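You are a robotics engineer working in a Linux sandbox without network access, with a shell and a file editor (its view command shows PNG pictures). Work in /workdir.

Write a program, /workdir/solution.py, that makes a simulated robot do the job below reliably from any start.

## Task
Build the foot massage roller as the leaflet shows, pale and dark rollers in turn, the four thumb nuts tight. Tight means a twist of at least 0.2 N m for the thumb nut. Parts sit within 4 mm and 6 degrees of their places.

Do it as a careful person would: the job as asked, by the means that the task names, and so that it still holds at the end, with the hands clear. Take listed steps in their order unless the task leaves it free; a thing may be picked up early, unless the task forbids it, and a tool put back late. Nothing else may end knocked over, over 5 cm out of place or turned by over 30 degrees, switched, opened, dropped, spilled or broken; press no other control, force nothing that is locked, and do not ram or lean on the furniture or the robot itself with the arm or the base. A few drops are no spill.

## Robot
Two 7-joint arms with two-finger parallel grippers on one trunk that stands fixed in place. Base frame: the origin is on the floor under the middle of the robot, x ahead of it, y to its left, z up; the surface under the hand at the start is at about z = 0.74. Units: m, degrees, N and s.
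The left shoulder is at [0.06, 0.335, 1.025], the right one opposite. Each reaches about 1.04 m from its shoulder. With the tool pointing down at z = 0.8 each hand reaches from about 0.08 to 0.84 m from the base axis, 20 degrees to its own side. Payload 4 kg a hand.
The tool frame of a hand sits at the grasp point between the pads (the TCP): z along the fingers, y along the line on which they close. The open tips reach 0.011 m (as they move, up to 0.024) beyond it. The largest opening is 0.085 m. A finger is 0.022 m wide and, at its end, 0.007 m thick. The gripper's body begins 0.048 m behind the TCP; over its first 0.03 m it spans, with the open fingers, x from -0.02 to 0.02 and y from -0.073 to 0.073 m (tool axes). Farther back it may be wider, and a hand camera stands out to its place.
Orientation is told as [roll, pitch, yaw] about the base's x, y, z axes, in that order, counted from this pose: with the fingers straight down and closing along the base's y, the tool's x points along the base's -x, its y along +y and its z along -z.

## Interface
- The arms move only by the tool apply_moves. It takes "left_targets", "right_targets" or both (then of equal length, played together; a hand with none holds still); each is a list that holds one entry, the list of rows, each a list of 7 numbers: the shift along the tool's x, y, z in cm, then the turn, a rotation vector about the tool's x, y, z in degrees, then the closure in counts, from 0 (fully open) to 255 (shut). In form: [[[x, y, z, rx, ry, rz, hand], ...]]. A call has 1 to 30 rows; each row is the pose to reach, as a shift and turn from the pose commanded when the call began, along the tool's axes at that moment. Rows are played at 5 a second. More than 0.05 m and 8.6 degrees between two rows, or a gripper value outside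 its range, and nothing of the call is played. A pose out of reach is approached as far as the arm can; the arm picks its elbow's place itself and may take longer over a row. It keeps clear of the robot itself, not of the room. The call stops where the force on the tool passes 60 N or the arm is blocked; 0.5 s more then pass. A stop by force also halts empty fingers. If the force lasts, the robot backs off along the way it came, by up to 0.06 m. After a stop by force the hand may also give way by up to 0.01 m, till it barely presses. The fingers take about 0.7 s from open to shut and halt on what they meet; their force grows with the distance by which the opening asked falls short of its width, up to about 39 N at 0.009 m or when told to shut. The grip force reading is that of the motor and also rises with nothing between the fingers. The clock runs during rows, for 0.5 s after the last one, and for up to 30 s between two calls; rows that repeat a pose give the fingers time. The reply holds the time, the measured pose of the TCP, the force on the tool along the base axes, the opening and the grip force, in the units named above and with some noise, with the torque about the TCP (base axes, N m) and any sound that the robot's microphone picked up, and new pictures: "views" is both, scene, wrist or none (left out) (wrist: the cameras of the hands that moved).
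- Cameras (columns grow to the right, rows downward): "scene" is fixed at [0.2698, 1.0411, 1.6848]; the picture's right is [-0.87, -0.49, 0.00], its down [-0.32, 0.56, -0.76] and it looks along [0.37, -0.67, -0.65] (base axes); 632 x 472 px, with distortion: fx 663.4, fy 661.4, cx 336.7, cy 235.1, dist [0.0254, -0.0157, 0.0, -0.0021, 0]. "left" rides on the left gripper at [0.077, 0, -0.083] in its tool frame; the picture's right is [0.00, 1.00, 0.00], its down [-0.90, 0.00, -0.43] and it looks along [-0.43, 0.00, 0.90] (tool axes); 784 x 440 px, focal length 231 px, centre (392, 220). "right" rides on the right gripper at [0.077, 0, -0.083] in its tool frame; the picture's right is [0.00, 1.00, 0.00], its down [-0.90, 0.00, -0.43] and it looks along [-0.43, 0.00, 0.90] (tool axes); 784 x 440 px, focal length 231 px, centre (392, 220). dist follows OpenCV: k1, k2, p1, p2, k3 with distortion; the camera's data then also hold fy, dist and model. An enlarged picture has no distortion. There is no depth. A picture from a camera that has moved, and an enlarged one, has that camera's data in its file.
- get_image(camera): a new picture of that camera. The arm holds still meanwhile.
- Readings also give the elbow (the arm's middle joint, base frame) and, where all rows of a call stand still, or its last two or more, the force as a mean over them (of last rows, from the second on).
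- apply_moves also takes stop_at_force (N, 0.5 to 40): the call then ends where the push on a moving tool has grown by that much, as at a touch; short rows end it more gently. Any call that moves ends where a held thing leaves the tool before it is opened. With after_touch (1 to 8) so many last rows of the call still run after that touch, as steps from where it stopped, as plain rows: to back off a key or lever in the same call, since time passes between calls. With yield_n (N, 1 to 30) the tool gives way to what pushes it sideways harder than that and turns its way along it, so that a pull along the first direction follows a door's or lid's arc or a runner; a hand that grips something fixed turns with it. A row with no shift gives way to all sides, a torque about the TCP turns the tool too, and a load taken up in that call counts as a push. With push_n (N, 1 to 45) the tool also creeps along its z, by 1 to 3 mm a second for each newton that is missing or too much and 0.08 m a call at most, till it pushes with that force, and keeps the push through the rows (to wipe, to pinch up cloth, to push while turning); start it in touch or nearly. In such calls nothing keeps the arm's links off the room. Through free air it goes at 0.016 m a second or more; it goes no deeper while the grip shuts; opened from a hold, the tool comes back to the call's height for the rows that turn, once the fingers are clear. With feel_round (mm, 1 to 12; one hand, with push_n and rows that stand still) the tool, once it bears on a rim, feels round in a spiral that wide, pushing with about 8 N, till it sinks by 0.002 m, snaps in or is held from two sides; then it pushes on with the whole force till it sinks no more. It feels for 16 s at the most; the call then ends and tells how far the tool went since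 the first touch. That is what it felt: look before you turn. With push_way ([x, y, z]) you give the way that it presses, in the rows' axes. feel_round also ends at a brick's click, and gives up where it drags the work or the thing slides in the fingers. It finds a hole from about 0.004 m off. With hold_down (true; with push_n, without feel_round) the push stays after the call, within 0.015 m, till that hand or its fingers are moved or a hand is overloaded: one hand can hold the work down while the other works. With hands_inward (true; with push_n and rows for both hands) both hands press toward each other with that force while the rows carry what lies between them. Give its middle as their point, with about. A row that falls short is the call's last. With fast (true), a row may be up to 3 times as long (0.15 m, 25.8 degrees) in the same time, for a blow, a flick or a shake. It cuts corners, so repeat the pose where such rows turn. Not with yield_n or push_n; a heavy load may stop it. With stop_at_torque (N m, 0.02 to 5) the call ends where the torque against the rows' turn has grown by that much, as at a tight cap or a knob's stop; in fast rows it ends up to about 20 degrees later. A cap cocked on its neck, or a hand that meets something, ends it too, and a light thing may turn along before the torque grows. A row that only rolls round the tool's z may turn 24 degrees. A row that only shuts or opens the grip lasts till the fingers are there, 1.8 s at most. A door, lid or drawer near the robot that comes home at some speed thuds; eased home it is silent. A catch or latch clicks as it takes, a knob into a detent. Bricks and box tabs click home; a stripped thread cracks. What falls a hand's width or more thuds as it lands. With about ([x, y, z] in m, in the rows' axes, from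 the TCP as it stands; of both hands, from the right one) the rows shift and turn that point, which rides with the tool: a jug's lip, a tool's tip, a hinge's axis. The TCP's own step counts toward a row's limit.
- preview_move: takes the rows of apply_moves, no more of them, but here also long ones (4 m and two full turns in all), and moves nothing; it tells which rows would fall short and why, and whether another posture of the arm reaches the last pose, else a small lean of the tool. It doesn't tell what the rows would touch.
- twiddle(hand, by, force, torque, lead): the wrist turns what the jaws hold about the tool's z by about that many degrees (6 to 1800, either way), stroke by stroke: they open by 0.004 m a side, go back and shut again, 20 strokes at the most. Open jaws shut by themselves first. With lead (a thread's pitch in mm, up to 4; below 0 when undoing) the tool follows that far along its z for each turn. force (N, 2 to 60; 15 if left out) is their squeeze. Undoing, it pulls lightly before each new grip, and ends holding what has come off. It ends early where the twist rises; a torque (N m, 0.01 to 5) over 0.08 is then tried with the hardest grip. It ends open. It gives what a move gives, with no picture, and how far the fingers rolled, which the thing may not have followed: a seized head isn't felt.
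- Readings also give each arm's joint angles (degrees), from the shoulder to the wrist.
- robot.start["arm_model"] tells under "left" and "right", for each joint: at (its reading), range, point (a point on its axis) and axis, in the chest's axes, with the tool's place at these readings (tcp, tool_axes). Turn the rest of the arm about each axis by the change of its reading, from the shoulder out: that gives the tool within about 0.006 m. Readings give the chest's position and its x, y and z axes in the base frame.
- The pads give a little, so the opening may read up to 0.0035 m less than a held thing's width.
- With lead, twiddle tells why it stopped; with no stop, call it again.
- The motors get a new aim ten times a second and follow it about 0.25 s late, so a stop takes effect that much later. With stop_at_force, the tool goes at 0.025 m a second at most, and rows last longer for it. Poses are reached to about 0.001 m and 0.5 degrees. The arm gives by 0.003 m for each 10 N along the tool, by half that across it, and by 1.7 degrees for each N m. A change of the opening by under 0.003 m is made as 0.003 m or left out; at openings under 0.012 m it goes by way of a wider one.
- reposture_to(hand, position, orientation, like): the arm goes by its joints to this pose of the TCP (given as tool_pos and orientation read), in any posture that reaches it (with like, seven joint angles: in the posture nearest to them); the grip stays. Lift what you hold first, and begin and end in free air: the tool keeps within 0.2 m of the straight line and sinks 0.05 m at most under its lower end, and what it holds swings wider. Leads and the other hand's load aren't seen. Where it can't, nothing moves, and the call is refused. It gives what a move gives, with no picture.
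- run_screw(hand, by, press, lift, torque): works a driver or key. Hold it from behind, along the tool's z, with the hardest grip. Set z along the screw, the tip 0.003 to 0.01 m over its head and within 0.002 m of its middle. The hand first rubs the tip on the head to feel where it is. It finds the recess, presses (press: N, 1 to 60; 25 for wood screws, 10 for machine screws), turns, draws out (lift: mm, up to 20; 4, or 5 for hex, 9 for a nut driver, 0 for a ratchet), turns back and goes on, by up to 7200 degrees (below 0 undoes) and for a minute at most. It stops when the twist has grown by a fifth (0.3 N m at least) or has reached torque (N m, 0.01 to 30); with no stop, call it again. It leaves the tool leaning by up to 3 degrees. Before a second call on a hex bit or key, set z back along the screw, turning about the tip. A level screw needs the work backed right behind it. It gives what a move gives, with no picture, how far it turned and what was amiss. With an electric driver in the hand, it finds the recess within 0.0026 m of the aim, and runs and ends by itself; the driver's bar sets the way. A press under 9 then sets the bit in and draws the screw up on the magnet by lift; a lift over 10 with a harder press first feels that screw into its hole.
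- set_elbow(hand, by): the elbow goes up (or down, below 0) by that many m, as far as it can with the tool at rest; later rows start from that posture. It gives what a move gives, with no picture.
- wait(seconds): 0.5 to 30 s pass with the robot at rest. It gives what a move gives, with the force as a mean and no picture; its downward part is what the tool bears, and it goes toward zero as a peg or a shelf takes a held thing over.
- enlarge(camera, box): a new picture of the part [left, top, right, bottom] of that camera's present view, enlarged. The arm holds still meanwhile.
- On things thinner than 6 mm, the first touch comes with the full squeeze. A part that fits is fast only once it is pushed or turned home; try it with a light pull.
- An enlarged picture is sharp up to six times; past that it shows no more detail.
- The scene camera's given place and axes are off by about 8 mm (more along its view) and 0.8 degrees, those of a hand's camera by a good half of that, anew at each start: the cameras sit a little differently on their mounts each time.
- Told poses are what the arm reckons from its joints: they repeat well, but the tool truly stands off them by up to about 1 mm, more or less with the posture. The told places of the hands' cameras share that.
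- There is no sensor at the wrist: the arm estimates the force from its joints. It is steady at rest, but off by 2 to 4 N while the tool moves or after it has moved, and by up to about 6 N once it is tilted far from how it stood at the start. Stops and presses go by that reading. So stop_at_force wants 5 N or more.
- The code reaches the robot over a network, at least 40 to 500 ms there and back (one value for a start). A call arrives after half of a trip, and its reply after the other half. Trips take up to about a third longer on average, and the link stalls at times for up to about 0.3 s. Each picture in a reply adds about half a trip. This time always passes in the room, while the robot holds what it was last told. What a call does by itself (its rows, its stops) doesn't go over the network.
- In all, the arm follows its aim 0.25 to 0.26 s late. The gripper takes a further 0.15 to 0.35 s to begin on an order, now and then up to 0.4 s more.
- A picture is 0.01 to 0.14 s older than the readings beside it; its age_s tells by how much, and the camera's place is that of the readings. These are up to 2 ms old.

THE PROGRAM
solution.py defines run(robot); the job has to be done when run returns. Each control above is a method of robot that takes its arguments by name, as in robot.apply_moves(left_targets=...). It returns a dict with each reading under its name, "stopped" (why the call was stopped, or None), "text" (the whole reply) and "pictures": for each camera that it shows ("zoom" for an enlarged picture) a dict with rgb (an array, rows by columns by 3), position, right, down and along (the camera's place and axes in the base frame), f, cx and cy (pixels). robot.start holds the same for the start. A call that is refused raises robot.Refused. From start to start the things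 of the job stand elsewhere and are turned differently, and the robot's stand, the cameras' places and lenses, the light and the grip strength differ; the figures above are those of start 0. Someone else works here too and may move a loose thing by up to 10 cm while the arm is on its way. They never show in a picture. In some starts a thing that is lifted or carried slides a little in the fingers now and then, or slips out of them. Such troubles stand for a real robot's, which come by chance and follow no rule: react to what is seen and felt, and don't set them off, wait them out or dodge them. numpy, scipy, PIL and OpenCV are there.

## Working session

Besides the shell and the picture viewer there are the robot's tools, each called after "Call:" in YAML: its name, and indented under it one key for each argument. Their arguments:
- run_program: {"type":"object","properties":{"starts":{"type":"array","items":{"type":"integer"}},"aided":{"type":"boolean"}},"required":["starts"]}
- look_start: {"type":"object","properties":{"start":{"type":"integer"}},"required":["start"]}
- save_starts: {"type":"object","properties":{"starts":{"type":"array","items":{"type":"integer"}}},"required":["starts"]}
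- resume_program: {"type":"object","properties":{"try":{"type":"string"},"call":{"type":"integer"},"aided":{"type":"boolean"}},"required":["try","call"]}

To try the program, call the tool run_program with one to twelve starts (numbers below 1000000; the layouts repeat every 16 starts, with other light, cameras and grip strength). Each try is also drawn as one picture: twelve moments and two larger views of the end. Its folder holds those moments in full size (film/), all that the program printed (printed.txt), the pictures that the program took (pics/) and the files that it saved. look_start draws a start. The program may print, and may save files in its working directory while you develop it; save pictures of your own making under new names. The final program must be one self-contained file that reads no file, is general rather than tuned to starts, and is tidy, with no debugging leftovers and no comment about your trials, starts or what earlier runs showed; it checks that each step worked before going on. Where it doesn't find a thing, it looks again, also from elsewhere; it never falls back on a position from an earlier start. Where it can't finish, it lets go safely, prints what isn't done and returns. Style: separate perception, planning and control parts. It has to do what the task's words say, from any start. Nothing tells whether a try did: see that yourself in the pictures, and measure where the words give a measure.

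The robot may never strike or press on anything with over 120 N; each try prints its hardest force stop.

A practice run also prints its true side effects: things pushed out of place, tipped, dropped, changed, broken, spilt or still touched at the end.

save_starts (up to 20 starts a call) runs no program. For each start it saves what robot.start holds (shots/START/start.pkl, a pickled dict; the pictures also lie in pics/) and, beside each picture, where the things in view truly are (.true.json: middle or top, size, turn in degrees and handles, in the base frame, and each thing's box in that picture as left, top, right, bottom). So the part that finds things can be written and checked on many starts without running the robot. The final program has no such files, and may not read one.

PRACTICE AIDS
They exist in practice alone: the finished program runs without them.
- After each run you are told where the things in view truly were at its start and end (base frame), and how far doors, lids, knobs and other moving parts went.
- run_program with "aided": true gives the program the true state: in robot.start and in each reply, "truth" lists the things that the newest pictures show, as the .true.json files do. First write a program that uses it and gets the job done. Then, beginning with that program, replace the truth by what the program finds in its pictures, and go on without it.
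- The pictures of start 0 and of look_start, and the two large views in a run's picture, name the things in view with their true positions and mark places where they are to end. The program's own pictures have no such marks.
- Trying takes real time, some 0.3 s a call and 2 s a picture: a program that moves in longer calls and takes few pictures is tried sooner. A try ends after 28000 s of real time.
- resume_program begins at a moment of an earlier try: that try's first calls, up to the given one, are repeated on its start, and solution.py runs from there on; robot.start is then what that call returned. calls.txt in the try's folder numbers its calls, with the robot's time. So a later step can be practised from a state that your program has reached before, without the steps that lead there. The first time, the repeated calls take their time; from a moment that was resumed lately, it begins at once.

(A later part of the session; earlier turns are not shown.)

```bash
cd /workdir && cat build.sh && cat src/a_kit.py src/b_see.py
```

```text
#!/bin/bash
cd /workdir; cat src/a_kit.py src/b_see.py src/c_plan.py src/d_control.py src/e_job.py > solution.py
[ "$1" = dev ] && cat src/z_dev.py >> solution.py
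python3 -c "import ast;ast.parse(open('solution.py').read())"; python3 -m pyflakes solution.py 2>/dev/null; wc -l solution.py
"""Builds the foot massage roller with two arms and their hand cameras.

Lengths are in metres, angles in degrees, places in the robot's base frame.
"""
from contextlib import suppress
from dataclasses import dataclass, replace
from functools import cache
from itertools import product

import cv2
import numpy as np
from scipy.spatial.transform import Rotation

# --------------------------------------------------------------------------------------
# The kit and the gripper
# --------------------------------------------------------------------------------------

X, Y, UP = np.eye(3)
TABLE = 0.74
FEET = 0.002
STUD_X, STUD_Y, STUD_TIP = 0.128, 0.060, 0.810
NOTCHES = (-0.10, -0.05, 0.0, 0.05, 0.10)
KIT = {"base": 1, "bar": 2, "rail": 2, "pale": 3, "dark": 2, "nut": 4}
HALF = {
    "base": np.array([0.145, 0.075, 0.008]),
    "bar": np.array([0.145, 0.011, 0.015]),
    "rail": np.array([0.145, 0.011, 0.006]),
    "pale": np.array([0.047, 0.014, 0.014]),
    "dark": np.array([0.047, 0.014, 0.014]),
    "nut": np.array([0.013, 0.013, 0.007]),
    "stud": np.array([0.003, 0.003, 0.026]),
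    "cradle": np.array([0.040, 0.025, 0.006]),
}
BEAMS, ROLLERS = ("bar", "rail"), ("pale", "dark")
CRADLE_LIFT = 0.008


def unit(vectors):
    return vectors / np.linalg.norm(vectors, axis=-1, keepdims=True)


def dot(a, b):
    return (a * b).sum(-1)


def spin(yaw):
    return Rotation.from_euler("z", yaw, degrees=True).as_matrix()


def wrap(angle, period=360.0):
    return (angle + period / 2) % period - period / 2


@dataclass(eq=False)
class Part:
    """A piece of the kit; its length lies along the first of its axes."""

    kind: str
    centre: np.ndarray
    axes: np.ndarray

    @property
    def half(self):
        return HALF[self.kind]

    @property
    def yaw(self):
        return np.degrees(np.arctan2(self.axes[1, 0], self.axes[0, 0]))

    @property
    def tilt(self):
        return np.degrees(np.arccos(np.clip(self.axes[2, 2], -1, 1)))

    def to_world(self, points):
        return np.asarray(points) @ self.axes.T + self.centre

    def to_local(self, points):
        return (points - self.centre) @ self.axes

    @property
    def top(self):
        return self.centre[2] + np.abs(self.axes[2]) @ self.half

    @property
    def foot(self):
        return 2 * self.centre[2] - self.top

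    def rim(self):
        """Points round the part's footprint."""
        corners = np.array([[1, 1, 0], [-1, 1, 0], [-1, -1, 0], [1, -1, 0]]) * self.half
        return self.to_world(np.linspace(corners, np.roll(corners, 1, 0), int(self.half[0] / 0.01) + 2).reshape(-1, 3))

    def distance(self, points):
        """How far points lie from the part's footprint as seen from above; below 0 inside it."""
        flat = np.abs((points - self.centre) @ spin(self.yaw))[..., :2]
        if self.kind == "nut":
            return np.linalg.norm(flat, axis=-1) - self.half[0]
        beyond = flat - self.half[:2]
        return np.linalg.norm(np.maximum(beyond, 0), axis=-1) + np.minimum(beyond.max(-1), 0)

    def spacing(self, other):
        return min(self.distance(other.rim()).min(), other.distance(self.rim()).min())

    def overlaps(self, other):
        """Whether two parts would take up the same room."""
        spine = self.to_world(np.outer(np.linspace(-0.8, 0.8, 25), self.half[0] * X))
        return other.distance(spine).min() < 0.003 and min(self.top, other.top) - max(self.foot, other.foot) > 0.007


def lying(kind, x, y, yaw, lift=0.0):
    """A part that lies level on the table, or that much above it."""
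    foot = TABLE + lift + (FEET if kind == "base" else 0.0)
    return Part(kind, np.array([x, y, foot + HALF[kind][2]]), spin(yaw))


def fingertip(gap):
    """How far the fingers reach beyond the TCP at an opening."""
    return np.interp(gap, [0.03, 0.06, 0.085], [0.024, 0.020, 0.011])


def gripper_blocks(gap):
    """The gripper as convex blocks: each is two faces (half x, least y, most y, z) in tool axes."""
    inner, tip = gap / 2, fingertip(gap)
    pad = (0.011, inner, inner + 0.007, tip), (0.011, inner, inner + 0.014, tip - 0.0375)
    knuckle = (0.014, inner, inner + 0.014, tip - 0.0375), (0.020, inner - 0.002, inner + 0.033, tip - 0.046)
    link = knuckle[1], (0.020, 0.008, 0.068, -0.070)
    palm = (0.020, 0.0, 0.040, -0.054), (0.0375, 0.0, 0.073, -0.085)
    return [np.array([[sx * half, sy * y, z] for half, *ys, z in faces for sx in (-1, 1) for y in ys])
            for faces in (pad, knuckle, link, palm) for sy in (-1, 1)]


# --------------------------------------------------------------------------------------
# Perception
# --------------------------------------------------------------------------------------

SIDE, END, RIM, HOLE, NOTCH = range(5)
LYING = np.array([0.01, 0.01, 1e-5, 1e-5, 1e-5, 0.1])
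ANYHOW = np.array([0.01, 0.01, 0.01, 1e-5, 0.1, 0.1])
RESTING = np.array([0.001, 0.001, 1e-5, 1e-5, 1e-5, 0.005])
SEATED = np.array([0.003, 0.003, 0.003, 1e-5, 0.03, 0.03])
LEAST_SUPPORT = {"base": 0.6, "bar": 0.55, "rail": 0.55, "pale": 0.35, "dark": 0.45, "nut": 0.4}
MOUNT_DOUBT = np.array([0.004, 0.004, 0.008, 0.008, 0.008, 0.008])


class Camera:
    """What is learnt about a hand camera: its error of mounting, and the table's colour in it."""

    def __init__(self):
        self.error = np.zeros(6)
        self.margin = 0.007
        self.table = None


class View:
    """A picture of a hand camera, with the places of camera and gripper when it was taken."""

    def __init__(self, camera, picture, eye, gripper):
        self.camera, self.told_eye, self.gripper = camera, eye, gripper
        self.told_axes = Rotation.from_matrix(
            np.column_stack([picture[name] for name in ("right", "down", "along")])).as_matrix()
        self.rgb = cv2.GaussianBlur(picture["rgb"].astype(np.float32), (0, 0), 0.7) + 4
        self.focal, self.middle = picture["f"], np.array([picture["cx"], picture["cy"]]) - 0.5
        self.correct()

    def correct(self):
        """Takes over the camera's error of mounting, and marks what the gripper hides."""
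        error = self.camera.error
        self.eye = self.told_eye + self.told_axes @ error[:3]
        self.axes = self.told_axes @ Rotation.from_rotvec(error[3:]).as_matrix()
        self.unhidden = np.ones(self.rgb.shape[:2], np.float32)
        around = self.camera.margin * np.array(list(product((-1, 1), (-1, 1), [0]))) @ self.axes.T
        for block in self.gripper:
            corners = self.project((block[:, None] + around).reshape(-1, 3))
            cv2.fillConvexPoly(self.unhidden, cv2.convexHull(corners.astype(np.int32)), 0)

    def depth(self, points):
        return np.maximum((points - self.eye) @ self.axes[:, 2], 1e-3)

    def project(self, points):
        flat = (points - self.eye) @ self.axes[:, :2]
        return flat / self.depth(points)[..., None] * self.focal + self.middle

    def colours(self, pixels):
        return cv2.remap(self.rgb, np.clip(pixels, -9, 999).astype(np.float32), None,
                         cv2.INTER_LINEAR, borderMode=cv2.BORDER_REPLICATE)

    def shows(self, pixels):
        return cv2.remap(self.unhidden, np.clip(pixels, -9, 999).astype(np.float32), None,
                         cv2.INTER_NEAREST) > 0

    def tones(self, colours):
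        """How much redder, yellower and lighter than the table the colours are."""
        red, green, blue = np.moveaxis(np.log(colours / self.camera.table), -1, 0)
        return red - green, green - blue, green


def floor_plan(middle, half, cell, z):
    """A level grid of points."""
    xs, ys = (np.arange(m - h, m + h, cell) for m, h in zip(middle, half))
    return np.stack(np.broadcast_arrays(xs[:, None], ys[None], z), -1)


def table_colour(views):
    """The table's colour: the least red of the common colours in front of the robot."""
    grid = floor_plan((0.72, 0.0), (0.15, 0.5), 0.005, TABLE)
    colours = np.vstack([view.colours(view.project(grid))[view.shows(view.project(grid))] for view in views])
    redness = np.log(colours[:, 0] / colours[:, 1])
    return np.median(colours[redness < np.percentile(redness, 10) + 0.1], 0)


def ramp(values, zero, one):
    return np.clip((values - zero) / (one - zero), 0, 1)


def likeness(kind, red, yellow, light):
    """How well tones suit a kind of thing, from 0 to 1."""
    if kind == "table":
        return ramp(red, 0.24, 0.16) * ramp(yellow, 0.32, 0.22) * ramp(light, -1.9, -1.7)
    if kind == "rail":
        return ramp(red, 0.47, 0.56) * ramp(yellow, 0.6, 0.45)
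    if kind == "dark":
        return ramp(red, 0.20, 0.30) * ramp(light, -0.3, -0.5) * ramp(yellow, 0.2, 0.1)
    if kind == "nut":
        return np.maximum(ramp(yellow, 0.35, 0.5), ramp(light, 0.55, 0.7) * ramp(yellow, 0.0, 0.1))
    return ramp(red, 0.18, 0.27) * ramp(red, 0.60, 0.50) * ramp(yellow, 0.55, 0.4) * ramp(yellow, -0.05, 0.03)


def edge(points, tangent, face, other_face, radius, sort):
    """Rows that tell a rounded edge: the core's points, their tangent and the two faces that meet there."""
    columns = np.broadcast_arrays(points, tangent, face, other_face)
    return np.hstack([*columns, np.tile([radius, sort], (len(columns[0]), 1))])


def line(middle, way, half):
    return middle + np.outer(np.linspace(-half, half, max(int(half / 0.002), 4) + 2)[1:-1], way)


def ring(axis, count=24):
    """Radial and tangent directions round an axis."""
    angles = np.arange(count)[:, None] * 2 * np.pi / count
    radial = np.cos(angles) * np.roll(axis, 1) + np.sin(angles) * np.roll(axis, 2)
    return radial, np.cross(axis, radial)


def box_edges(half, radius):
    core = half - radius
    return [edge(line(core * (s * np.roll(way, 1) + t * np.roll(way, 2)), way, core @ way),
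                 way, s * np.roll(way, 1), t * np.roll(way, 2), radius, SIDE if way[0] else END)
            for way, s, t in product(np.eye(3), (-1, 1), (-1, 1))]


def hole_edge(middle, radius):
    radial, tangent = ring(UP, 16)
    return edge(middle + radius * radial, tangent, UP, -radial, 0.0, HOLE)


def notch_edges(top):
    return [edge(line(top + (notch + s * 0.0058) * X, Y, 0.010), Y, UP, -s * X, 0.0, NOTCH)
            for notch, s in product(NOTCHES, (-1, 1))]


@cache
def edge_model(kind):
    """All edges of a kind of part that can show in a picture, in its own axes."""
    half = HALF[kind]
    top = half[2] * UP
    if kind == "base":
        edges = box_edges(half + [0.0001, 0.0002, 0.0], 0.003)
    elif kind in ROLLERS:
        radial, tangent = ring(X, 48)
        edges = [edge(s * 0.0438 * X + 0.0105 * radial, tangent, radial, s * X, 0.0035, END) for s in (-1, 1)]
        edges += [edge(line(0, X, 0.043), X, UP, s * Y, 0.013, RIM) for s in (-1, 1)]
    elif kind == "nut":
        radial, tangent = ring(UP, 32)
        edges = [edge(top - 0.0005 * UP + 0.0126 * radial, tangent, UP, radial, 0.0, RIM), hole_edge(top, 0.0025)]
    elif kind == "rail":
        edges = box_edges(half + [0.0001, -0.0001, 0.0], 0.0015)
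    else:
        box = np.vstack(box_edges(half - [0.0003, 0.0, 0.0], 0.0005))
        edges = [box[(np.abs(box[:, :1] - NOTCHES).min(1) > 0.009) | (box[:, 2] < 0)], *notch_edges(top)]
    if kind in BEAMS:
        edges += [hole_edge(top + s * STUD_X * X, 0.0037) for s in (-1, 1)]
    return np.vstack(edges)


def behind(points, eye, part, others):
    """Which points of a part the others hide from the eye, or nearly."""
    hidden = np.zeros(len(points), bool)
    for other in (other for other in others if other is not part):
        start = other.to_local(eye)
        ray = other.to_local(points) - start + 1e-12
        ends = (np.array([-1, 1])[:, None, None] * (other.half + [0.002, 0.002, 0.0]) - start) / ray
        enters, leaves = ends.min(0).max(1), ends.max(0).min(1)
        hidden |= (enters < leaves) & (enters < 0.99) & (leaves > 0)
    return hidden


def outline(part, view, others):
    """The points of a part's edges that a view should show, their outward normals and their sorts."""
    model = edge_model(part.kind)
    points, tangent, face, other_face = np.split(model[:, :12], 4, axis=1)
    radius, sort = model[:, 12:].T
    sight = part.to_local(view.eye) - points
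    two_sided = (sort == RIM) | (sort == HOLE)
    normals = unit(np.cross(tangent, sight))
    normals *= np.sign(dot(normals, other_face + face * ~two_sided[:, None]))[:, None]
    shown = np.where(two_sided, dot(face, sight) > 0, (dot(face, sight) > 0) != (dot(other_face, sight) > 0))
    points = part.to_world(points + normals * radius[:, None])
    shown &= view.shows(view.project(points)[None])[0] & (dot(unit(points - view.eye), view.axes[:, 2]) > 0.45)
    shown[shown] = ~behind(points[shown], view.eye, part, others)
    return points[shown], normals[shown] @ part.axes.T, sort[shown]


def in_sight(part, view, others):
    return len(outline(part, view, others)[0]) > 24


def find_edges(view, kind, pixels, across, sorts, span):
    """Searches across an outline for the edge in the picture: its offset in pixels, and a weight for it."""
    steps = np.arange(-np.ceil(span) - 3, np.ceil(span) + 3.1, 0.5)
    places = pixels[:, None] + across[:, None] * steps[:, None]
    sideways = 1.5 * across[:, None, ::-1] * [1, -1]
    profile = sum(view.colours(places + side * sideways) for side in (-1, 0, 1)) / 3
    inside, outside = profile[:, :-10], profile[:, 10:]
    slope = cv2.GaussianBlur(profile[:, 6:-4] - profile[:, 4:-6], (7, 1), 1.2)
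    slope /= np.linalg.norm(profile.mean(1), axis=1)[:, None, None]
    backdrop = unit(outside)
    lighter = dot(slope, backdrop)
    hue = np.linalg.norm(slope - lighter[..., None] * backdrop, axis=2)
    on_table = likeness("table", *view.tones(outside)) > 0.5
    if kind == "base":
        strength = hue * on_table
    else:
        strength = np.where((sorts >= HOLE)[:, None], -0.4 * lighter, np.hypot(hue, 0.25 * lighter))
    strength *= (likeness("table", *view.tones(inside)) < 0.5) | (view.tones(inside)[2] > 0.55)
    strength *= view.shows(places[:, :-10]) & view.shows(places[:, 10:])
    before, here, after = strength[:, :-2], strength[:, 1:-1], strength[:, 2:]
    peaks = here * ((here >= before) & (here >= after) & (before > 0) & (after > 0))
    best = np.argmax(peaks * np.exp(-0.7 * (steps[6:-6] / span) ** 2), 1)
    before, here, after, peak, clear = (a[np.arange(len(best)), best] for a in (before, here, after, peaks, on_table[:, 1:-1]))
    offset = steps[6:-6][best] + 0.25 * np.clip((after - before) / (2 * here - before - after + 1e-9), -1, 1)
    return offset, ramp(peak, 0.008, 0.025) * np.where(clear | (sorts >= HOLE), 1.0, 0.5)


def edge_terms(part, view, others, search):
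    """Along a part's outline: sorts of edge, offsets to the picture, weights, and slopes by part and by camera."""
    points, normals, sorts = outline(part, view, others)
    if len(points) < 4:
        return sorts[:0], np.zeros(0), np.zeros(0), np.zeros((0, 6)), np.zeros((0, 6))
    pixels, scale = view.project(points), view.focal / view.depth(points)
    across = unit(normals @ view.axes[:, :2])
    span = np.clip(search * np.median(scale), 2.0, 24.0)
    offsets, weights = find_edges(view, part.kind, pixels, across, sorts, span)
    weights /= 1 + (offsets / max(span / 3, 0.6)) ** 2
    slopes = np.column_stack([across, -dot(across, pixels - view.middle) / view.focal]) @ view.axes.T * scale[:, None]
    by_part = np.hstack([slopes @ part.axes, np.cross(points - part.centre, slopes) @ part.axes])
    by_camera = -np.hstack([slopes @ view.axes, np.cross(points - view.eye, slopes) @ view.axes])
    return sorts, offsets, weights, by_part, by_camera


def fit(parts, views, others=(), doubt=LYING, search=0.008, calibrate=False):
    """Shifts and turns parts, within the doubt on each of their axes, until their outlines lie on the views' edges.

    With calibrate, the error of the views' camera is found along with them.
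    """
    camera = views[0].camera
    doubts = np.concatenate([MOUNT_DOUBT] + [doubt] * len(parts))
    gone = np.concatenate([camera.error * calibrate, np.zeros(6 * len(parts))])
    for share in (1, 1, 0.6, 0.4, 0.25, 0.15, 0.1, 0.0):
        normal, pull = np.diag(doubts ** -2.0), -gone / doubts ** 2
        for (index, part), view in product(enumerate(parts, 1), views):
            _, offsets, weights, by_part, by_camera = edge_terms(part, view, others, search * share)
            slopes, columns = np.hstack([by_camera * calibrate, by_part]), np.r_[0:6, 6 * index:6 * index + 6]
            normal[np.ix_(columns, columns)] += slopes.T * weights @ slopes
            pull[columns] += slopes.T @ (weights * offsets)
        step = np.linalg.solve(normal, pull)
        gone += step
        for part, change in zip(parts, step[6:].reshape(-1, 6)):
            part.centre = part.to_world(change[:3])
            part.axes = part.axes @ Rotation.from_rotvec(change[3:]).as_matrix()
        if calibrate:
            camera.error = gone[:6].copy()
            for view in views:
                view.correct()


def support(part, views, others=()):
    """The share of a part's outline that the views bear out; the edges that fix it lengthwise count on their own."""
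    terms = [edge_terms(part, view, others, 0.0) for view in views]
    sorts, offsets, weights = (np.concatenate([term[i] for term in terms]) for i in range(3))
    met = (np.abs(offsets) < 1.2) & (weights > 0.1)
    lengthwise = met[sorts == (HOLE if part.kind == "bar" else END)]
    return min(met.sum() / max(len(met), 12), lengthwise.mean() + 0.2 if len(lengthwise) >= 4 else 1.0)


def top_view(kind, views, grid, cell):
    """How much each cell of a grid looks like a kind of part from all sides, and whether it was seen."""
    least, seen = np.ones(grid.shape[:2], np.float32), np.zeros(grid.shape[:2], bool)
    for view in views:
        pixels = view.project(grid)
        shown = view.shows(pixels) & (unit(view.eye - grid)[..., 2] > 0.6)
        like = cv2.GaussianBlur(likeness(kind, *view.tones(view.colours(pixels))).astype(np.float32), (0, 0), 0.002 / cell)
        least = np.where(shown, np.minimum(least, like), least)
        seen |= shown
    return least * seen, seen


def ribbing(views, grid, cell):
    """The fine ups and downs of lightness on wood, from the view that looks most steeply on each cell."""
    best, steepest = np.zeros(grid.shape[:2], np.float32), np.zeros(grid.shape[:2])
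    for view in views:
        pixels = view.project(grid)
        steep = unit(view.eye - grid)[..., 2] * view.shows(pixels)
        light = view.tones(view.colours(pixels))[2].astype(np.float32)
        ripple = np.clip(light - cv2.GaussianBlur(light, (0, 0), 0.003 / cell), -0.1, 0.1) * 10
        best, steepest = np.where(steep > steepest, ripple, best), np.maximum(steep, steepest)
    return best


def candidates(kind, views, middle, radius, lift):
    """Likely places of parts of a kind that lie at some height within a radius, best first."""
    length, width, height = HALF[kind]
    cell = 0.0015 if kind == "pale" else 0.002
    z = lying(kind, 0, 0, 0, lift).centre[2] + height * (0.8 if kind in ROLLERS else 1.0)
    grid = floor_plan(middle, np.add(radius, length + 0.02), cell, z)
    like, seen = top_view(kind, views, grid, cell)
    layers = np.dstack([like, seen] + ([like * ribbing(views, grid, cell)] if kind == "pale" else [])).astype(np.float32)
    size, found = np.array(grid.shape[:2]) * cell / 2, []
    for yaw in [0] if kind == "nut" else range(-90, 90, 3 if length > 0.1 else 6):
        axes = spin(yaw)[:2, :2]
        local = floor_plan((0, 0), np.abs(axes.T) @ size, cell, 0.0)[..., :2]
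        places = local @ axes.T + middle[:2]
        turned = cv2.remap(layers, ((places - grid[0, 0, :2]) / cell)[..., ::-1].astype(np.float32), None, cv2.INTER_LINEAR)

        def mean(layer, along, across, shift=(0, 0)):
            box = [2 * int(half / cell) + 1 for half in (across, along)]
            return np.roll(cv2.blur(layer, box), np.rint(np.divide(shift, cell)).astype(int), (0, 1))

        def share(*box):
            sums = mean(turned[..., :2], *box)
            return sums[..., 0] / (sums[..., 1] + 0.1)

        ends = 0.3 * sum(share(0.003, width, (s * (length + 0.006), 0)) for s in (-1, 1))
        if kind == "pale":
            phase = local[..., :1] * 2 * np.pi * 6 / length - [0, np.pi / 2]
            waves = (turned[..., 2:] * np.cos(phase)).astype(np.float32)
            score = 2 * np.linalg.norm(mean(waves, length, width - 0.003), axis=2) * (1 - ends)
        else:
            sides = [share(length, 0.003, (0, s * (width + 0.006))) for s in (-1, 1)]
            score = share(length - 0.002, width - 0.002) - np.maximum(*sides) - ends
        score *= (np.abs(places - middle[:2]) < radius).all(2)
        peaks = (score == cv2.dilate(score, np.ones((15, 15)))) & (score > 0.2)
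        found += [(value, *place, yaw) for value, place in zip(score[peaks], places[peaks])]
    kept = []
    for value, x, y, yaw in sorted(found, reverse=True):
        part = lying(kind, x, y, yaw, lift)
        if not any(part.overlaps(other) for other in kept):
            kept.append(part)
    return kept[:8]


def looks_right(part, views, others=()):
    """Whether a part's top has the colour of its kind, and a pale roller its ribs, in the view that shows it best."""
    length, width, height = part.half
    if part.kind == "nut":
        local = ring(UP)[0] * 0.007 + height * UP
    else:
        local = np.vstack([line(0.9 * height * UP + s * 0.4 * width * Y, X, length) for s in (-1, 0, 1)])
        local = np.vstack([local + 0.0013 * step * X for step in (-1, 0, 1)])
    points = part.to_world(local)
    sights = [view.shows(view.project(points)[None])[0] & ~behind(points, view.eye, part, others) for view in views]
    view, shown = max(zip(views, sights), key=lambda pair: pair[1].sum() * unit(pair[0].eye - part.centre)[2])
    if shown.mean() < 0.2:
        return False
    tones = view.tones(view.colours(view.project(points[shown])[None])[0])
    if part.kind == "pale":
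        waves = np.exp(2j * np.pi * local[shown, 0] * 6 / length)
        if abs(((tones[2] - tones[2].mean()) * waves).mean()) < 0.025:
            return False
    return likeness(part.kind, *tones).mean() > 0.5


def track(part, views, others, doubt=LYING, search=0.006):
    """Fits a part to the views if they show it near its place, and tells whether they do."""
    trial, others = replace(part), [other for other in others if other is not part]
    fit([trial], views, others, doubt, search)
    if support(trial, views, others) < LEAST_SUPPORT[part.kind] or not (
            part.kind == "base" or looks_right(trial, views, others)):
        return False
    part.centre, part.axes = trial.centre, trial.axes
    return True


def picture_shift(part, moved, view):
    """By how many pixels the fore end of a part's top shifts in a view when the part moves."""
    end = part.half * [0.88, 0.0, 1.0]
    return np.linalg.norm(view.project(moved.to_world(end)) - view.project(part.to_world(end)))


def discover(kind, views, middle, radius, known):
    """Yields the parts of a kind within a radius that are not among the things known so far."""
    levels = (CRADLE_LIFT, 0.0) if kind in ROLLERS else (0.0,)
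    for lift in levels[:1] + (() if kind == "base" else (0.018, 0.038, 0.058)):
        for part in candidates(kind, views, middle, radius, lift):
            nearest = sorted(views, key=lambda view: np.linalg.norm(view.eye - part.centre))[:4]
            if any(part.overlaps(thing) for thing in known()):
                continue
            if not track(part, nearest, known(), LYING if kind == "base" else ANYHOW, 0.010):
                continue
            level = min((lying(kind, *part.centre[:2], part.yaw, lift) for lift in levels),
                        key=lambda lain: abs(lain.centre[2] - part.centre[2]))
            if abs(level.foot - part.foot) + abs(level.top - part.top) < 0.010 and track(level, nearest, known()):
                part = level
            if not any(part.overlaps(thing) for thing in known()):
                yield part


def bare_table(views, grid):
    """Which cells of a grid some view shows as bare table."""
    bare = np.zeros(grid.shape[:2], bool)
    for view in views:
        pixels = view.project(grid)
        red, yellow, light = view.tones(view.colours(pixels))
        bare |= view.shows(pixels) & (red < 0.1) & (yellow < 0.25) & (light > -1.2)
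    return bare
```

```bash
cd /workdir && cat src/c_plan.py src/d_control.py
```

```text
# --------------------------------------------------------------------------------------
# Planning
# --------------------------------------------------------------------------------------

LEFT, RIGHT = 1, -1
SHOULDER = np.array([0.06, 0.335, 1.025])
WRIST_TO_TCP, WRIST_REACH = 0.3095, 0.722
CAMERA_PLACE = np.array([0.077, 0.0, -0.083])
FINGERS_DOWN = np.diag([-1.0, 1.0, -1.0])
TRAVEL = 0.865
LOOK_DOWN = 25.0
LEAST_YAW, MOST_YAW = 40.0, 240.0
SQUARE = -90.0


class Setback(Exception):
    """A step did not go as planned; place tells where to look."""

    def __init__(self, what, place=None):
        super().__init__(what)
        self.place = place


@dataclass(frozen=True, eq=False)
class Pose:
    """A pose of a TCP. The fingers lean by the pitch towards 'ahead', the side that bears the camera."""

    point: np.ndarray
    yaw: float
    pitch: float

    @property
    def axes(self):
        return Rotation.from_euler("yz", [self.pitch, self.yaw], degrees=True).as_matrix() @ FINGERS_DOWN

    def shifted(self, by):
        return replace(self, point=self.point + by)

    def at_height(self, z):
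        return self.shifted((z - self.point[2]) * UP)

    def towards(self, other, share):
        return Pose(*(a + share * (b - a) for a, b in (
            (self.point, other.point), (self.yaw, other.yaw), (self.pitch, other.pitch))))

    def within_reach(self, side):
        wrists = [pose.point - WRIST_TO_TCP * self.axes[:, 2] for pose in (self, self.at_height(TRAVEL))]
        return np.linalg.norm(wrists - SHOULDER * [1, side, 1], axis=1).max() < WRIST_REACH


def ahead(yaw):
    return -spin(yaw)[:, 0]


def pose_of(point, axes, near_yaw):
    yaw = near_yaw + wrap(np.degrees(np.arctan2(-axes[0, 1], axes[1, 1])) - near_yaw)
    return Pose(point, yaw, np.degrees(np.arctan2(axes[:, 2] @ ahead(yaw), -axes[2, 2])))


def home_pose(side):
    return Pose(np.array([0.48, 0.45 * side, 1.0]), 140.0 * side, 10.0)


def viewpoint(x, y, height, yaw, pitch=LOOK_DOWN):
    """The pose that puts a hand's camera so high over a point of the table."""
    pose = Pose(np.array([x, y, TABLE + height]), yaw, pitch)
    return pose.shifted(-pose.axes @ CAMERA_PLACE)


def survey_poses(side, sweep):
    """A row of views over one half of the table; each sweep looks from elsewhere."""
    x, height, first = ((0.70, 0.32, 0.47), (0.61, 0.28, 0.54), (0.77, 0.30, 0.42))[sweep]
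    return [viewpoint(x, side * y, height, 180 * side) for y in np.linspace(first, 0.04, 4)]


def calibration_poses(side, base):
    """Views of the base with the hand turned and leant in many ways."""
    x, y, _ = base.centre
    poses = [viewpoint(x + dx, y + side * dy, height, side * yaw, pitch) for yaw, pitch, dx, dy, height in (
        (180, 25, -0.10, 0.06, 0.24), (135, 25, -0.12, 0.10, 0.24), (90, 25, -0.08, 0.12, 0.24),
        (100, 0, -0.12, 0.20, 0.22), (50, 0, -0.19, 0.16, 0.22), (5, 0, -0.22, 0.10, 0.22))]
    return [pose for pose in poses if pose.within_reach(side)]


@dataclass(frozen=True)
class Grip:
    """How a kind of part is held: the hand's pitch, the fingers' height over its foot, the TCP's offset along it."""

    pitch: float
    rise: float
    offset: float
    width: float


GRIPS = {
    "bar": Grip(LOOK_DOWN, 0.006, 0.0, 0.022),
    "rail": Grip(LOOK_DOWN, 0.002, 0.022, 0.022),
    "pale": Grip(LOOK_DOWN, 0.007, -0.005, 0.028),
    "dark": Grip(LOOK_DOWN, 0.007, -0.005, 0.028),
    "nut": Grip(0.0, 0.003, 0.0, 0.0255),
}


@dataclass(frozen=True)
class Grasp:
    """One way to take a part."""

    side: int
    yaw: float
    pitch: float
    shift: float = 0.0
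    spare: float = 0.014

    def opening(self, kind):
        return GRIPS[kind].width + self.spare

    def pose(self, part):
        grip = GRIPS[part.kind]
        along = grip.offset + self.shift - 0.0003 * (self.pitch - grip.pitch)
        if part.kind == "nut":
            yaw, spot = self.yaw, part.centre + along * ahead(self.yaw)
        else:
            yaw = self.yaw + wrap(part.yaw - self.yaw, 180)
            spot = part.to_world(along * np.sign(part.axes[:, 0] @ ahead(yaw)) * X)
        lean = np.radians(self.pitch)
        height = grip.rise - part.half[2] + 0.024 * np.cos(lean) + 0.011 * np.sin(lean)
        return Pose(spot + height * UP, yaw, self.pitch)


@dataclass(frozen=True)
class Seat:
    """A place on the base for one part, with the hand that fills it and that hand's yaw when the base is square."""

    name: str
    kind: str
    x: float
    y: float
    z: float
    side: int
    yaw: float

    def hand_yaw(self, base):
        return self.side * self.yaw + base.yaw - SQUARE

    def part_on(self, base):
        x, y, _ = base.to_world([self.x, self.y, 0.0])
        return Part(self.kind, np.array([x, y, self.z]), spin(self.hand_yaw(base) + 180))

    def hand_pose(self, base):
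        return Grasp(self.side, self.hand_yaw(base), GRIPS[self.kind].pitch).pose(self.part_on(base))


ROWS = (("far", STUD_Y), ("near", -STUD_Y))
SEATS = (
    *(Seat(f"{row} bar", "bar", 0.0, y, 0.773, LEFT, 90) for row, y in ROWS),
    *(Seat(f"pale roller in notch {i + 1}", "pale", NOTCHES[i], 0.0, 0.782, RIGHT, 180) for i in (0, 2, 4)),
    *(Seat(f"dark roller in notch {i + 1}", "dark", NOTCHES[i], 0.0, 0.782, RIGHT, 180) for i in (1, 3)),
    *(Seat(f"{row} rail", "rail", 0.0, y, 0.794, LEFT, 90) for row, y in ROWS),
    *(Seat(f"{row} {end} nut", "nut", -side * STUD_X, y, 0.807, side, 90)
      for end, side in (("left", LEFT), ("right", RIGHT)) for row, y in ROWS),
)


def studs_on(base):
    return [Part("stud", base.to_world([x, y, STUD_TIP - HALF["stud"][2] - base.centre[2]]), base.axes)
            for x, y in product((-STUD_X, STUD_X), (-STUD_Y, STUD_Y))]


def seats_within_reach(base):
    return abs(base.yaw - SQUARE) < 12 and all(seat.hand_pose(base).within_reach(seat.side) for seat in SEATS)


def drawing_pose(base, side):
    """The pose in which a hand pinches the near stud on its side."""
    x, y, _ = base.to_world([-side * STUD_X, -STUD_Y, 0.0])
    return Pose(np.array([x, y, STUD_TIP - 0.010]), 180 * side + base.yaw - SQUARE, LOOK_DOWN)


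def base_path(base, goal, count=8):
    return [lying("base", *place) for place in np.linspace(
        (*base.centre[:2], base.yaw), (*goal.centre[:2], goal.yaw), count)]


def clearance(pose, opening, obstacles):
    """How far the gripper stays from the obstacles when it comes straight down to a pose."""
    shares = np.linspace(0, 1, 5)[:, None, None]
    faces = [block[:4] + shares * (block[4:] - block[:4]) for block in gripper_blocks(opening)]
    cloud = np.vstack([(face + np.roll(face, step, 1)) / 2 for face in faces for step in (0, 1, 2)]).reshape(-1, 3)
    cloud = cloud @ pose.axes.T + pose.point
    return min(np.maximum(thing.distance(cloud), cloud[:, 2] - thing.top).min() for thing in obstacles)


def grasp_for(part, side, obstacles, for_seating):
    """The best way for a hand to take a part, or None. A part that is only to be moved may be taken anyhow."""
    grip = GRIPS[part.kind]
    if part.kind == "nut":
        yaws = np.arange(45.0, 226.0, 15.0)
    else:
        yaws = [yaw for yaw in side * part.yaw % 180 + np.array([0, 180]) if LEAST_YAW <= yaw <= MOST_YAW]
    pitches = (grip.pitch,) if for_seating else (grip.pitch, LOOK_DOWN, 40.0)
    shifts = (0.0, -0.025, 0.025, -0.075, 0.075, -0.11) if part.kind in BEAMS and not for_seating else (0.0,)
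    obstacles = [thing for thing in obstacles if thing is not part]
    best, best_merit = None, -np.inf
    for yaw, pitch, shift, spare in product(yaws, pitches, shifts, (0.014, 0.008)):
        grasp = Grasp(side, side * yaw, pitch, shift, spare)
        pose = grasp.pose(part)
        if not pose.within_reach(side):
            continue
        room = clearance(pose, grasp.opening(part.kind), obstacles)
        merit = min(room, 0.008) + 0.6 * spare - 0.03 * abs(shift) - 1e-4 * pitch - 1e-5 * abs(yaw - 120)
        if room > 0.001 and merit > best_merit:
            best, best_merit = grasp, merit
    return best


class Scene:
    """What is known of the table: the base, the seats filled, the loose parts and the open ground."""

    MIDDLE, EXTENT, CELL = np.array([0.72, 0.03]), np.array([0.26, 0.62]), 0.005

    def __init__(self):
        self.base, self.filled, self.loose, self.cradles, self.room = None, [], [], [], None

    def built(self):
        return [self.base] + [seat.part_on(self.base) for seat in self.filled] if self.base else []

    def things(self):
        return self.built() + self.loose + self.cradles

    def obstacles(self):
        return self.things() + studs_on(self.base)

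    def missing(self):
        """The kinds of which not all parts are accounted for."""
        kinds = [thing.kind for thing in self.things()]
        return [kind for kind, count in KIT.items() if kinds.count(kind) < count]

    def take_stock(self, views, middle, radius):
        """Adds the missing parts that the views show within a radius."""
        for kind in self.missing():
            for part in discover(kind, views, middle, radius, self.things):
                if kind == "base":
                    self.base = lying(kind, *part.centre[:2], SQUARE + wrap(part.yaw - SQUARE, 180))
                else:
                    self.loose.append(part)
                if kind not in self.missing():
                    break

    def map_ground(self, views):
        """Notes the rest under the rollers, and how far each place lies from the table's edges and strange things."""
        if not self.cradles:
            self.cradles = [lying("cradle", *part.centre[:2], part.yaw) for part in self.loose
                            if part.kind in ROLLERS and part.foot > TABLE + CRADLE_LIFT / 2]
        grid = floor_plan(self.MIDDLE, self.EXTENT, self.CELL, TABLE)
        ground = bare_table(views, grid)
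        for thing in self.things():
            ground |= thing.distance(grid) < 0.015
        ground = cv2.morphologyEx(ground.astype(np.uint8), cv2.MORPH_CLOSE, np.ones((5, 5)))
        self.room = self.CELL * cv2.distanceTransform(np.pad(ground, 1), cv2.DIST_L2, 5)[1:-1, 1:-1]

    def ground_under(self, part):
        cells = np.rint((part.rim()[:, :2] - self.MIDDLE + self.EXTENT) / self.CELL).astype(int)
        return self.room[tuple(np.clip(cells, 0, np.array(self.room.shape) - 1).T)].min()

    def base_goal(self):
        """The nearest place for the base with all seats in reach and with room on the way there."""
        fixed = [thing for thing in self.loose + self.cradles if thing.kind != "nut"]

        def cost(goal):
            way = min(step.spacing(thing) for step in base_path(self.base, goal, 4)[1:] for thing in fixed) if fixed else 1
            there = min([goal.spacing(thing) for thing in fixed] + [self.ground_under(goal)])
            return (np.linalg.norm(goal.centre - self.base.centre) - 2 * goal.centre[0]
                    + 20 * max(0.008 - way, 0) + 3 * max(0.03 - there, 0))

        goals = [lying("base", x, y, SQUARE) for x, y in product((0.64, 0.65, 0.66), np.arange(-0.08, 0.1, 0.01))]
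        return min((goal for goal in goals if seats_within_reach(replace(goal, centre=goal.centre + 0.004 * X))), key=cost)

    def nut_in_the_way(self, goal):
        """The nearest nut that the base would meet on its way, or that could not be taken from beside it."""
        nuts = [part for part in self.loose if part.kind == "nut"
                and (goal.spacing(part) < 0.015 or min(step.spacing(part) for step in base_path(self.base, goal)[1:]) < 0.008)]
        return min(nuts, key=lambda nut: nut.centre[0], default=None)

    def free_spot(self, part, sides, kept_free=()):
        """The nearest place on the table where a part can lie and be taken again by these hands, or None."""
        others = [thing for thing in self.obstacles() if thing is not part] + list(kept_free)
        grid = floor_plan(self.MIDDLE, self.EXTENT, 0.01, TABLE).reshape(-1, 3)
        grid = grid[np.min([thing.distance(grid) for thing in others], 0) > part.half[1] + 0.02]
        for x, y, _ in grid[np.argsort(np.linalg.norm(grid - part.centre, axis=1))]:
            spot = lying(part.kind, x, y, 0.0)
            if (self.ground_under(spot) > 0.018 and min(spot.spacing(thing) for thing in others) > 0.02
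                    and all(grasp_for(spot, side, others, True) for side in sides)):
                return spot
        return None

    def carrying_lift(self, load, goal):
        """How high a part's foot has to be to pass over all that lies on its way to a goal."""
        way = np.linspace(load.centre, goal.centre, 30)
        tops = [thing.top for thing in self.obstacles() if thing.distance(way).min() < load.half[0] + 0.016]
        return max(tops + [TABLE, goal.foot]) + (0.012 if load.kind == "nut" else 0.020)


# --------------------------------------------------------------------------------------
# Control
# --------------------------------------------------------------------------------------

READY_JOINTS = [-9, 30, -17, 80, 8, 71, 85]
OPENINGS = ((0.0, 0.0089, 0.0184, 0.0312, 0.0451, 0.0583, 0.0725, 0.0852), (255, 230, 200, 160, 120, 80, 40, 0))
WIDE, SHUT = 0.085, 0.0
ROW_SHIFT, ROW_TURN, MOST_ROWS = 0.04, 7.0, 24


class Arm:
    """One arm with its gripper, its camera and the part that it holds."""

    def __init__(self, robot, side):
        self.robot, self.side, self.name = robot, side, "left" if side == LEFT else "right"
        self.camera, self.held, self.opening = Camera(), None, WIDE
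        self.read(robot.start)
        self.camera_place = (robot.start["pictures"][self.name]["position"] - self.pose.point) @ self.axes

    def read(self, reply):
        """Takes over a reply's readings. The last joint tells how far round the hand is wound."""
        point, angles, joints, self.gap = (
            reply[f"{self.name}_{name}"] for name in ("tool_pos", "orientation", "joint angles", "finger_gap"))
        self.axes = Rotation.from_euler("xyz", angles, degrees=True).as_matrix() @ FINGERS_DOWN
        self.pose = pose_of(np.array(point), self.axes, self.side * (160 - joints[6]))
        self.reply, self.stopped = reply, reply.get("stopped")

    def rows(self, poses):
        """Rows for poses, told from the present one."""
        closure = int(round(np.interp(self.opening, *OPENINGS)))
        return [[[*map(float, 100 * (pose.point - self.pose.point) @ self.axes),
                  *map(float, Rotation.from_matrix(self.axes.T @ pose.axes).as_rotvec(degrees=True)), closure]
                 for pose in poses]]

    def play(self, poses, look=False, **options):
        """Runs through poses in one call."""
        self.read(self.robot.apply_moves(
            **{f"{self.name}_targets": self.rows(poses)}, views="wrist" if look else "none", **options))
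        if self.held and self.gap < GRIPS[self.held.kind].width - 0.004:
            kind, self.held = self.held.kind, None
            raise Setback(f"the {kind} part slipped out", self.pose.point)
        if self.stopped and not options:
            raise Setback(f"the {self.name} arm stopped: {self.stopped}", self.pose.point)

    def way_to(self, pose, shift=ROW_SHIFT):
        turn = np.hypot(pose.yaw - self.pose.yaw, pose.pitch - self.pose.pitch)
        count = int(max(np.linalg.norm(pose.point - self.pose.point) / shift, turn / ROW_TURN)) + 1
        return [self.pose.towards(pose, (index + 1) / count) for index in range(count)]

    def move(self, pose, look=False, shift=ROW_SHIFT):
        """Goes straight to a pose through free air."""
        while len(way := self.way_to(pose, shift)) > MOST_ROWS:
            self.play(way[:MOST_ROWS])
        self.play(way + way[-1:] * look, look)

    def travel(self, pose, look=False):
        """Goes to a pose at or above the height of travel, rising first."""
        if self.pose.point[2] < TRAVEL - 0.003:
            self.move(self.pose.at_height(TRAVEL))
        self.move(pose, look)

    def look_from(self, pose):
        self.travel(pose, look=True)
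        return self.view()

    def descend(self, pose, force, look=False):
        """Goes slowly to a pose, and tells whether it met something before."""
        for _ in range(3):
            height = self.pose.point[2]
            self.play(self.way_to(pose, 0.004)[-30:], look, stop_at_force=force)
            if not self.stopped or self.pose.point[2] > height - 0.001:
                break
        return bool(self.stopped)

    def settle(self, pose, look=False):
        """Takes out what is left between the hand and a pose close by."""
        for _ in range(3):
            if np.linalg.norm((pose.point - self.pose.point)[:2]) < 0.00035 and abs(pose.yaw - self.pose.yaw) < 0.15:
                break
            self.play([self.pose.towards(pose, 0.7)])
        if look:
            self.play([self.pose], look)

    def work_in(self, pose, force, radius, sway):
        """Presses straight down while it circles round a pose and sways about the upright."""
        turns = np.linspace(0, 1, 27)
        circles = [replace(pose.shifted(radius * min(0.4 + share, 1) * spin(1080 * share)[:, 0]),
                           yaw=pose.yaw + sway * np.sin(4 * np.pi * share)) for share in turns]
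        self.play(circles + [pose] * 3, push_n=force, push_way=[*map(float, -UP @ self.axes)])

    def set_fingers(self, opening, look=False):
        self.opening = opening
        self.play([self.pose] * 3, look)

    def let_go(self, spare):
        width, self.held = GRIPS[self.held.kind].width, None
        self.set_fingers(width + spare)

    def twiddle(self, **options):
        self.held = None
        self.read(self.robot.twiddle(hand=self.name, **options))
        self.opening = max(self.gap, 0.036)

    def get_ready(self):
        """Brings the arm into the posture that all moves start from."""
        home = home_pose(self.side)
        try:
            self.read(self.robot.reposture_to(hand=self.name, position=[0.5, 0.38 * self.side, home.point[2]],
                                              orientation=[0, 0, 90 * self.side], like=READY_JOINTS))
        except self.robot.Refused:
            pass
        self.travel(home)

    def go_home(self):
        home = home_pose(self.side)
        if np.linalg.norm(home.point - self.pose.point) > 0.02:
            self.travel(home)

    def view(self):
        """The picture that came with the last move."""
        gripper = [block @ self.axes.T + self.pose.point for block in gripper_blocks(self.gap)]
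        return View(self.camera, self.reply["pictures"][self.name], self.pose.point + self.axes @ self.camera_place, gripper)

    @property
    def load(self):
        """The held part as it lies in the room."""
        return Part(self.held.kind, self.pose.point + self.axes @ self.held.centre, self.axes @ self.held.axes)

    @load.setter
    def load(self, part):
        self.held = Part(part.kind, (part.centre - self.pose.point) @ self.axes, self.axes.T @ part.axes)

    def pose_to_put(self, target, yaw, lift=0.0):
        """The pose with about that yaw in which the held part lies on a target, or so high above it."""
        if target.kind == "nut":
            pose = Pose(target.centre, yaw, round(self.pose.pitch / 5) * 5)
        else:
            yaw += wrap(target.yaw - yaw, 180)
            pose = pose_of(target.centre, spin(yaw + 180) @ self.held.axes.T, yaw)
        return pose.shifted(lift * UP - pose.axes @ self.held.centre)


def move_together(arms, ways, **options):
    """Plays a list of poses with each arm, side by side."""
    targets = {f"{arm.name}_targets": arm.rows(way) for arm, way in zip(arms, ways)}
    reply = arms[0].robot.apply_moves(**targets, views="none", **options)
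    for arm in arms:
        arm.read(reply)
    if reply["stopped"]:
        raise Setback(f"the arms stopped: {reply['stopped']}")
```

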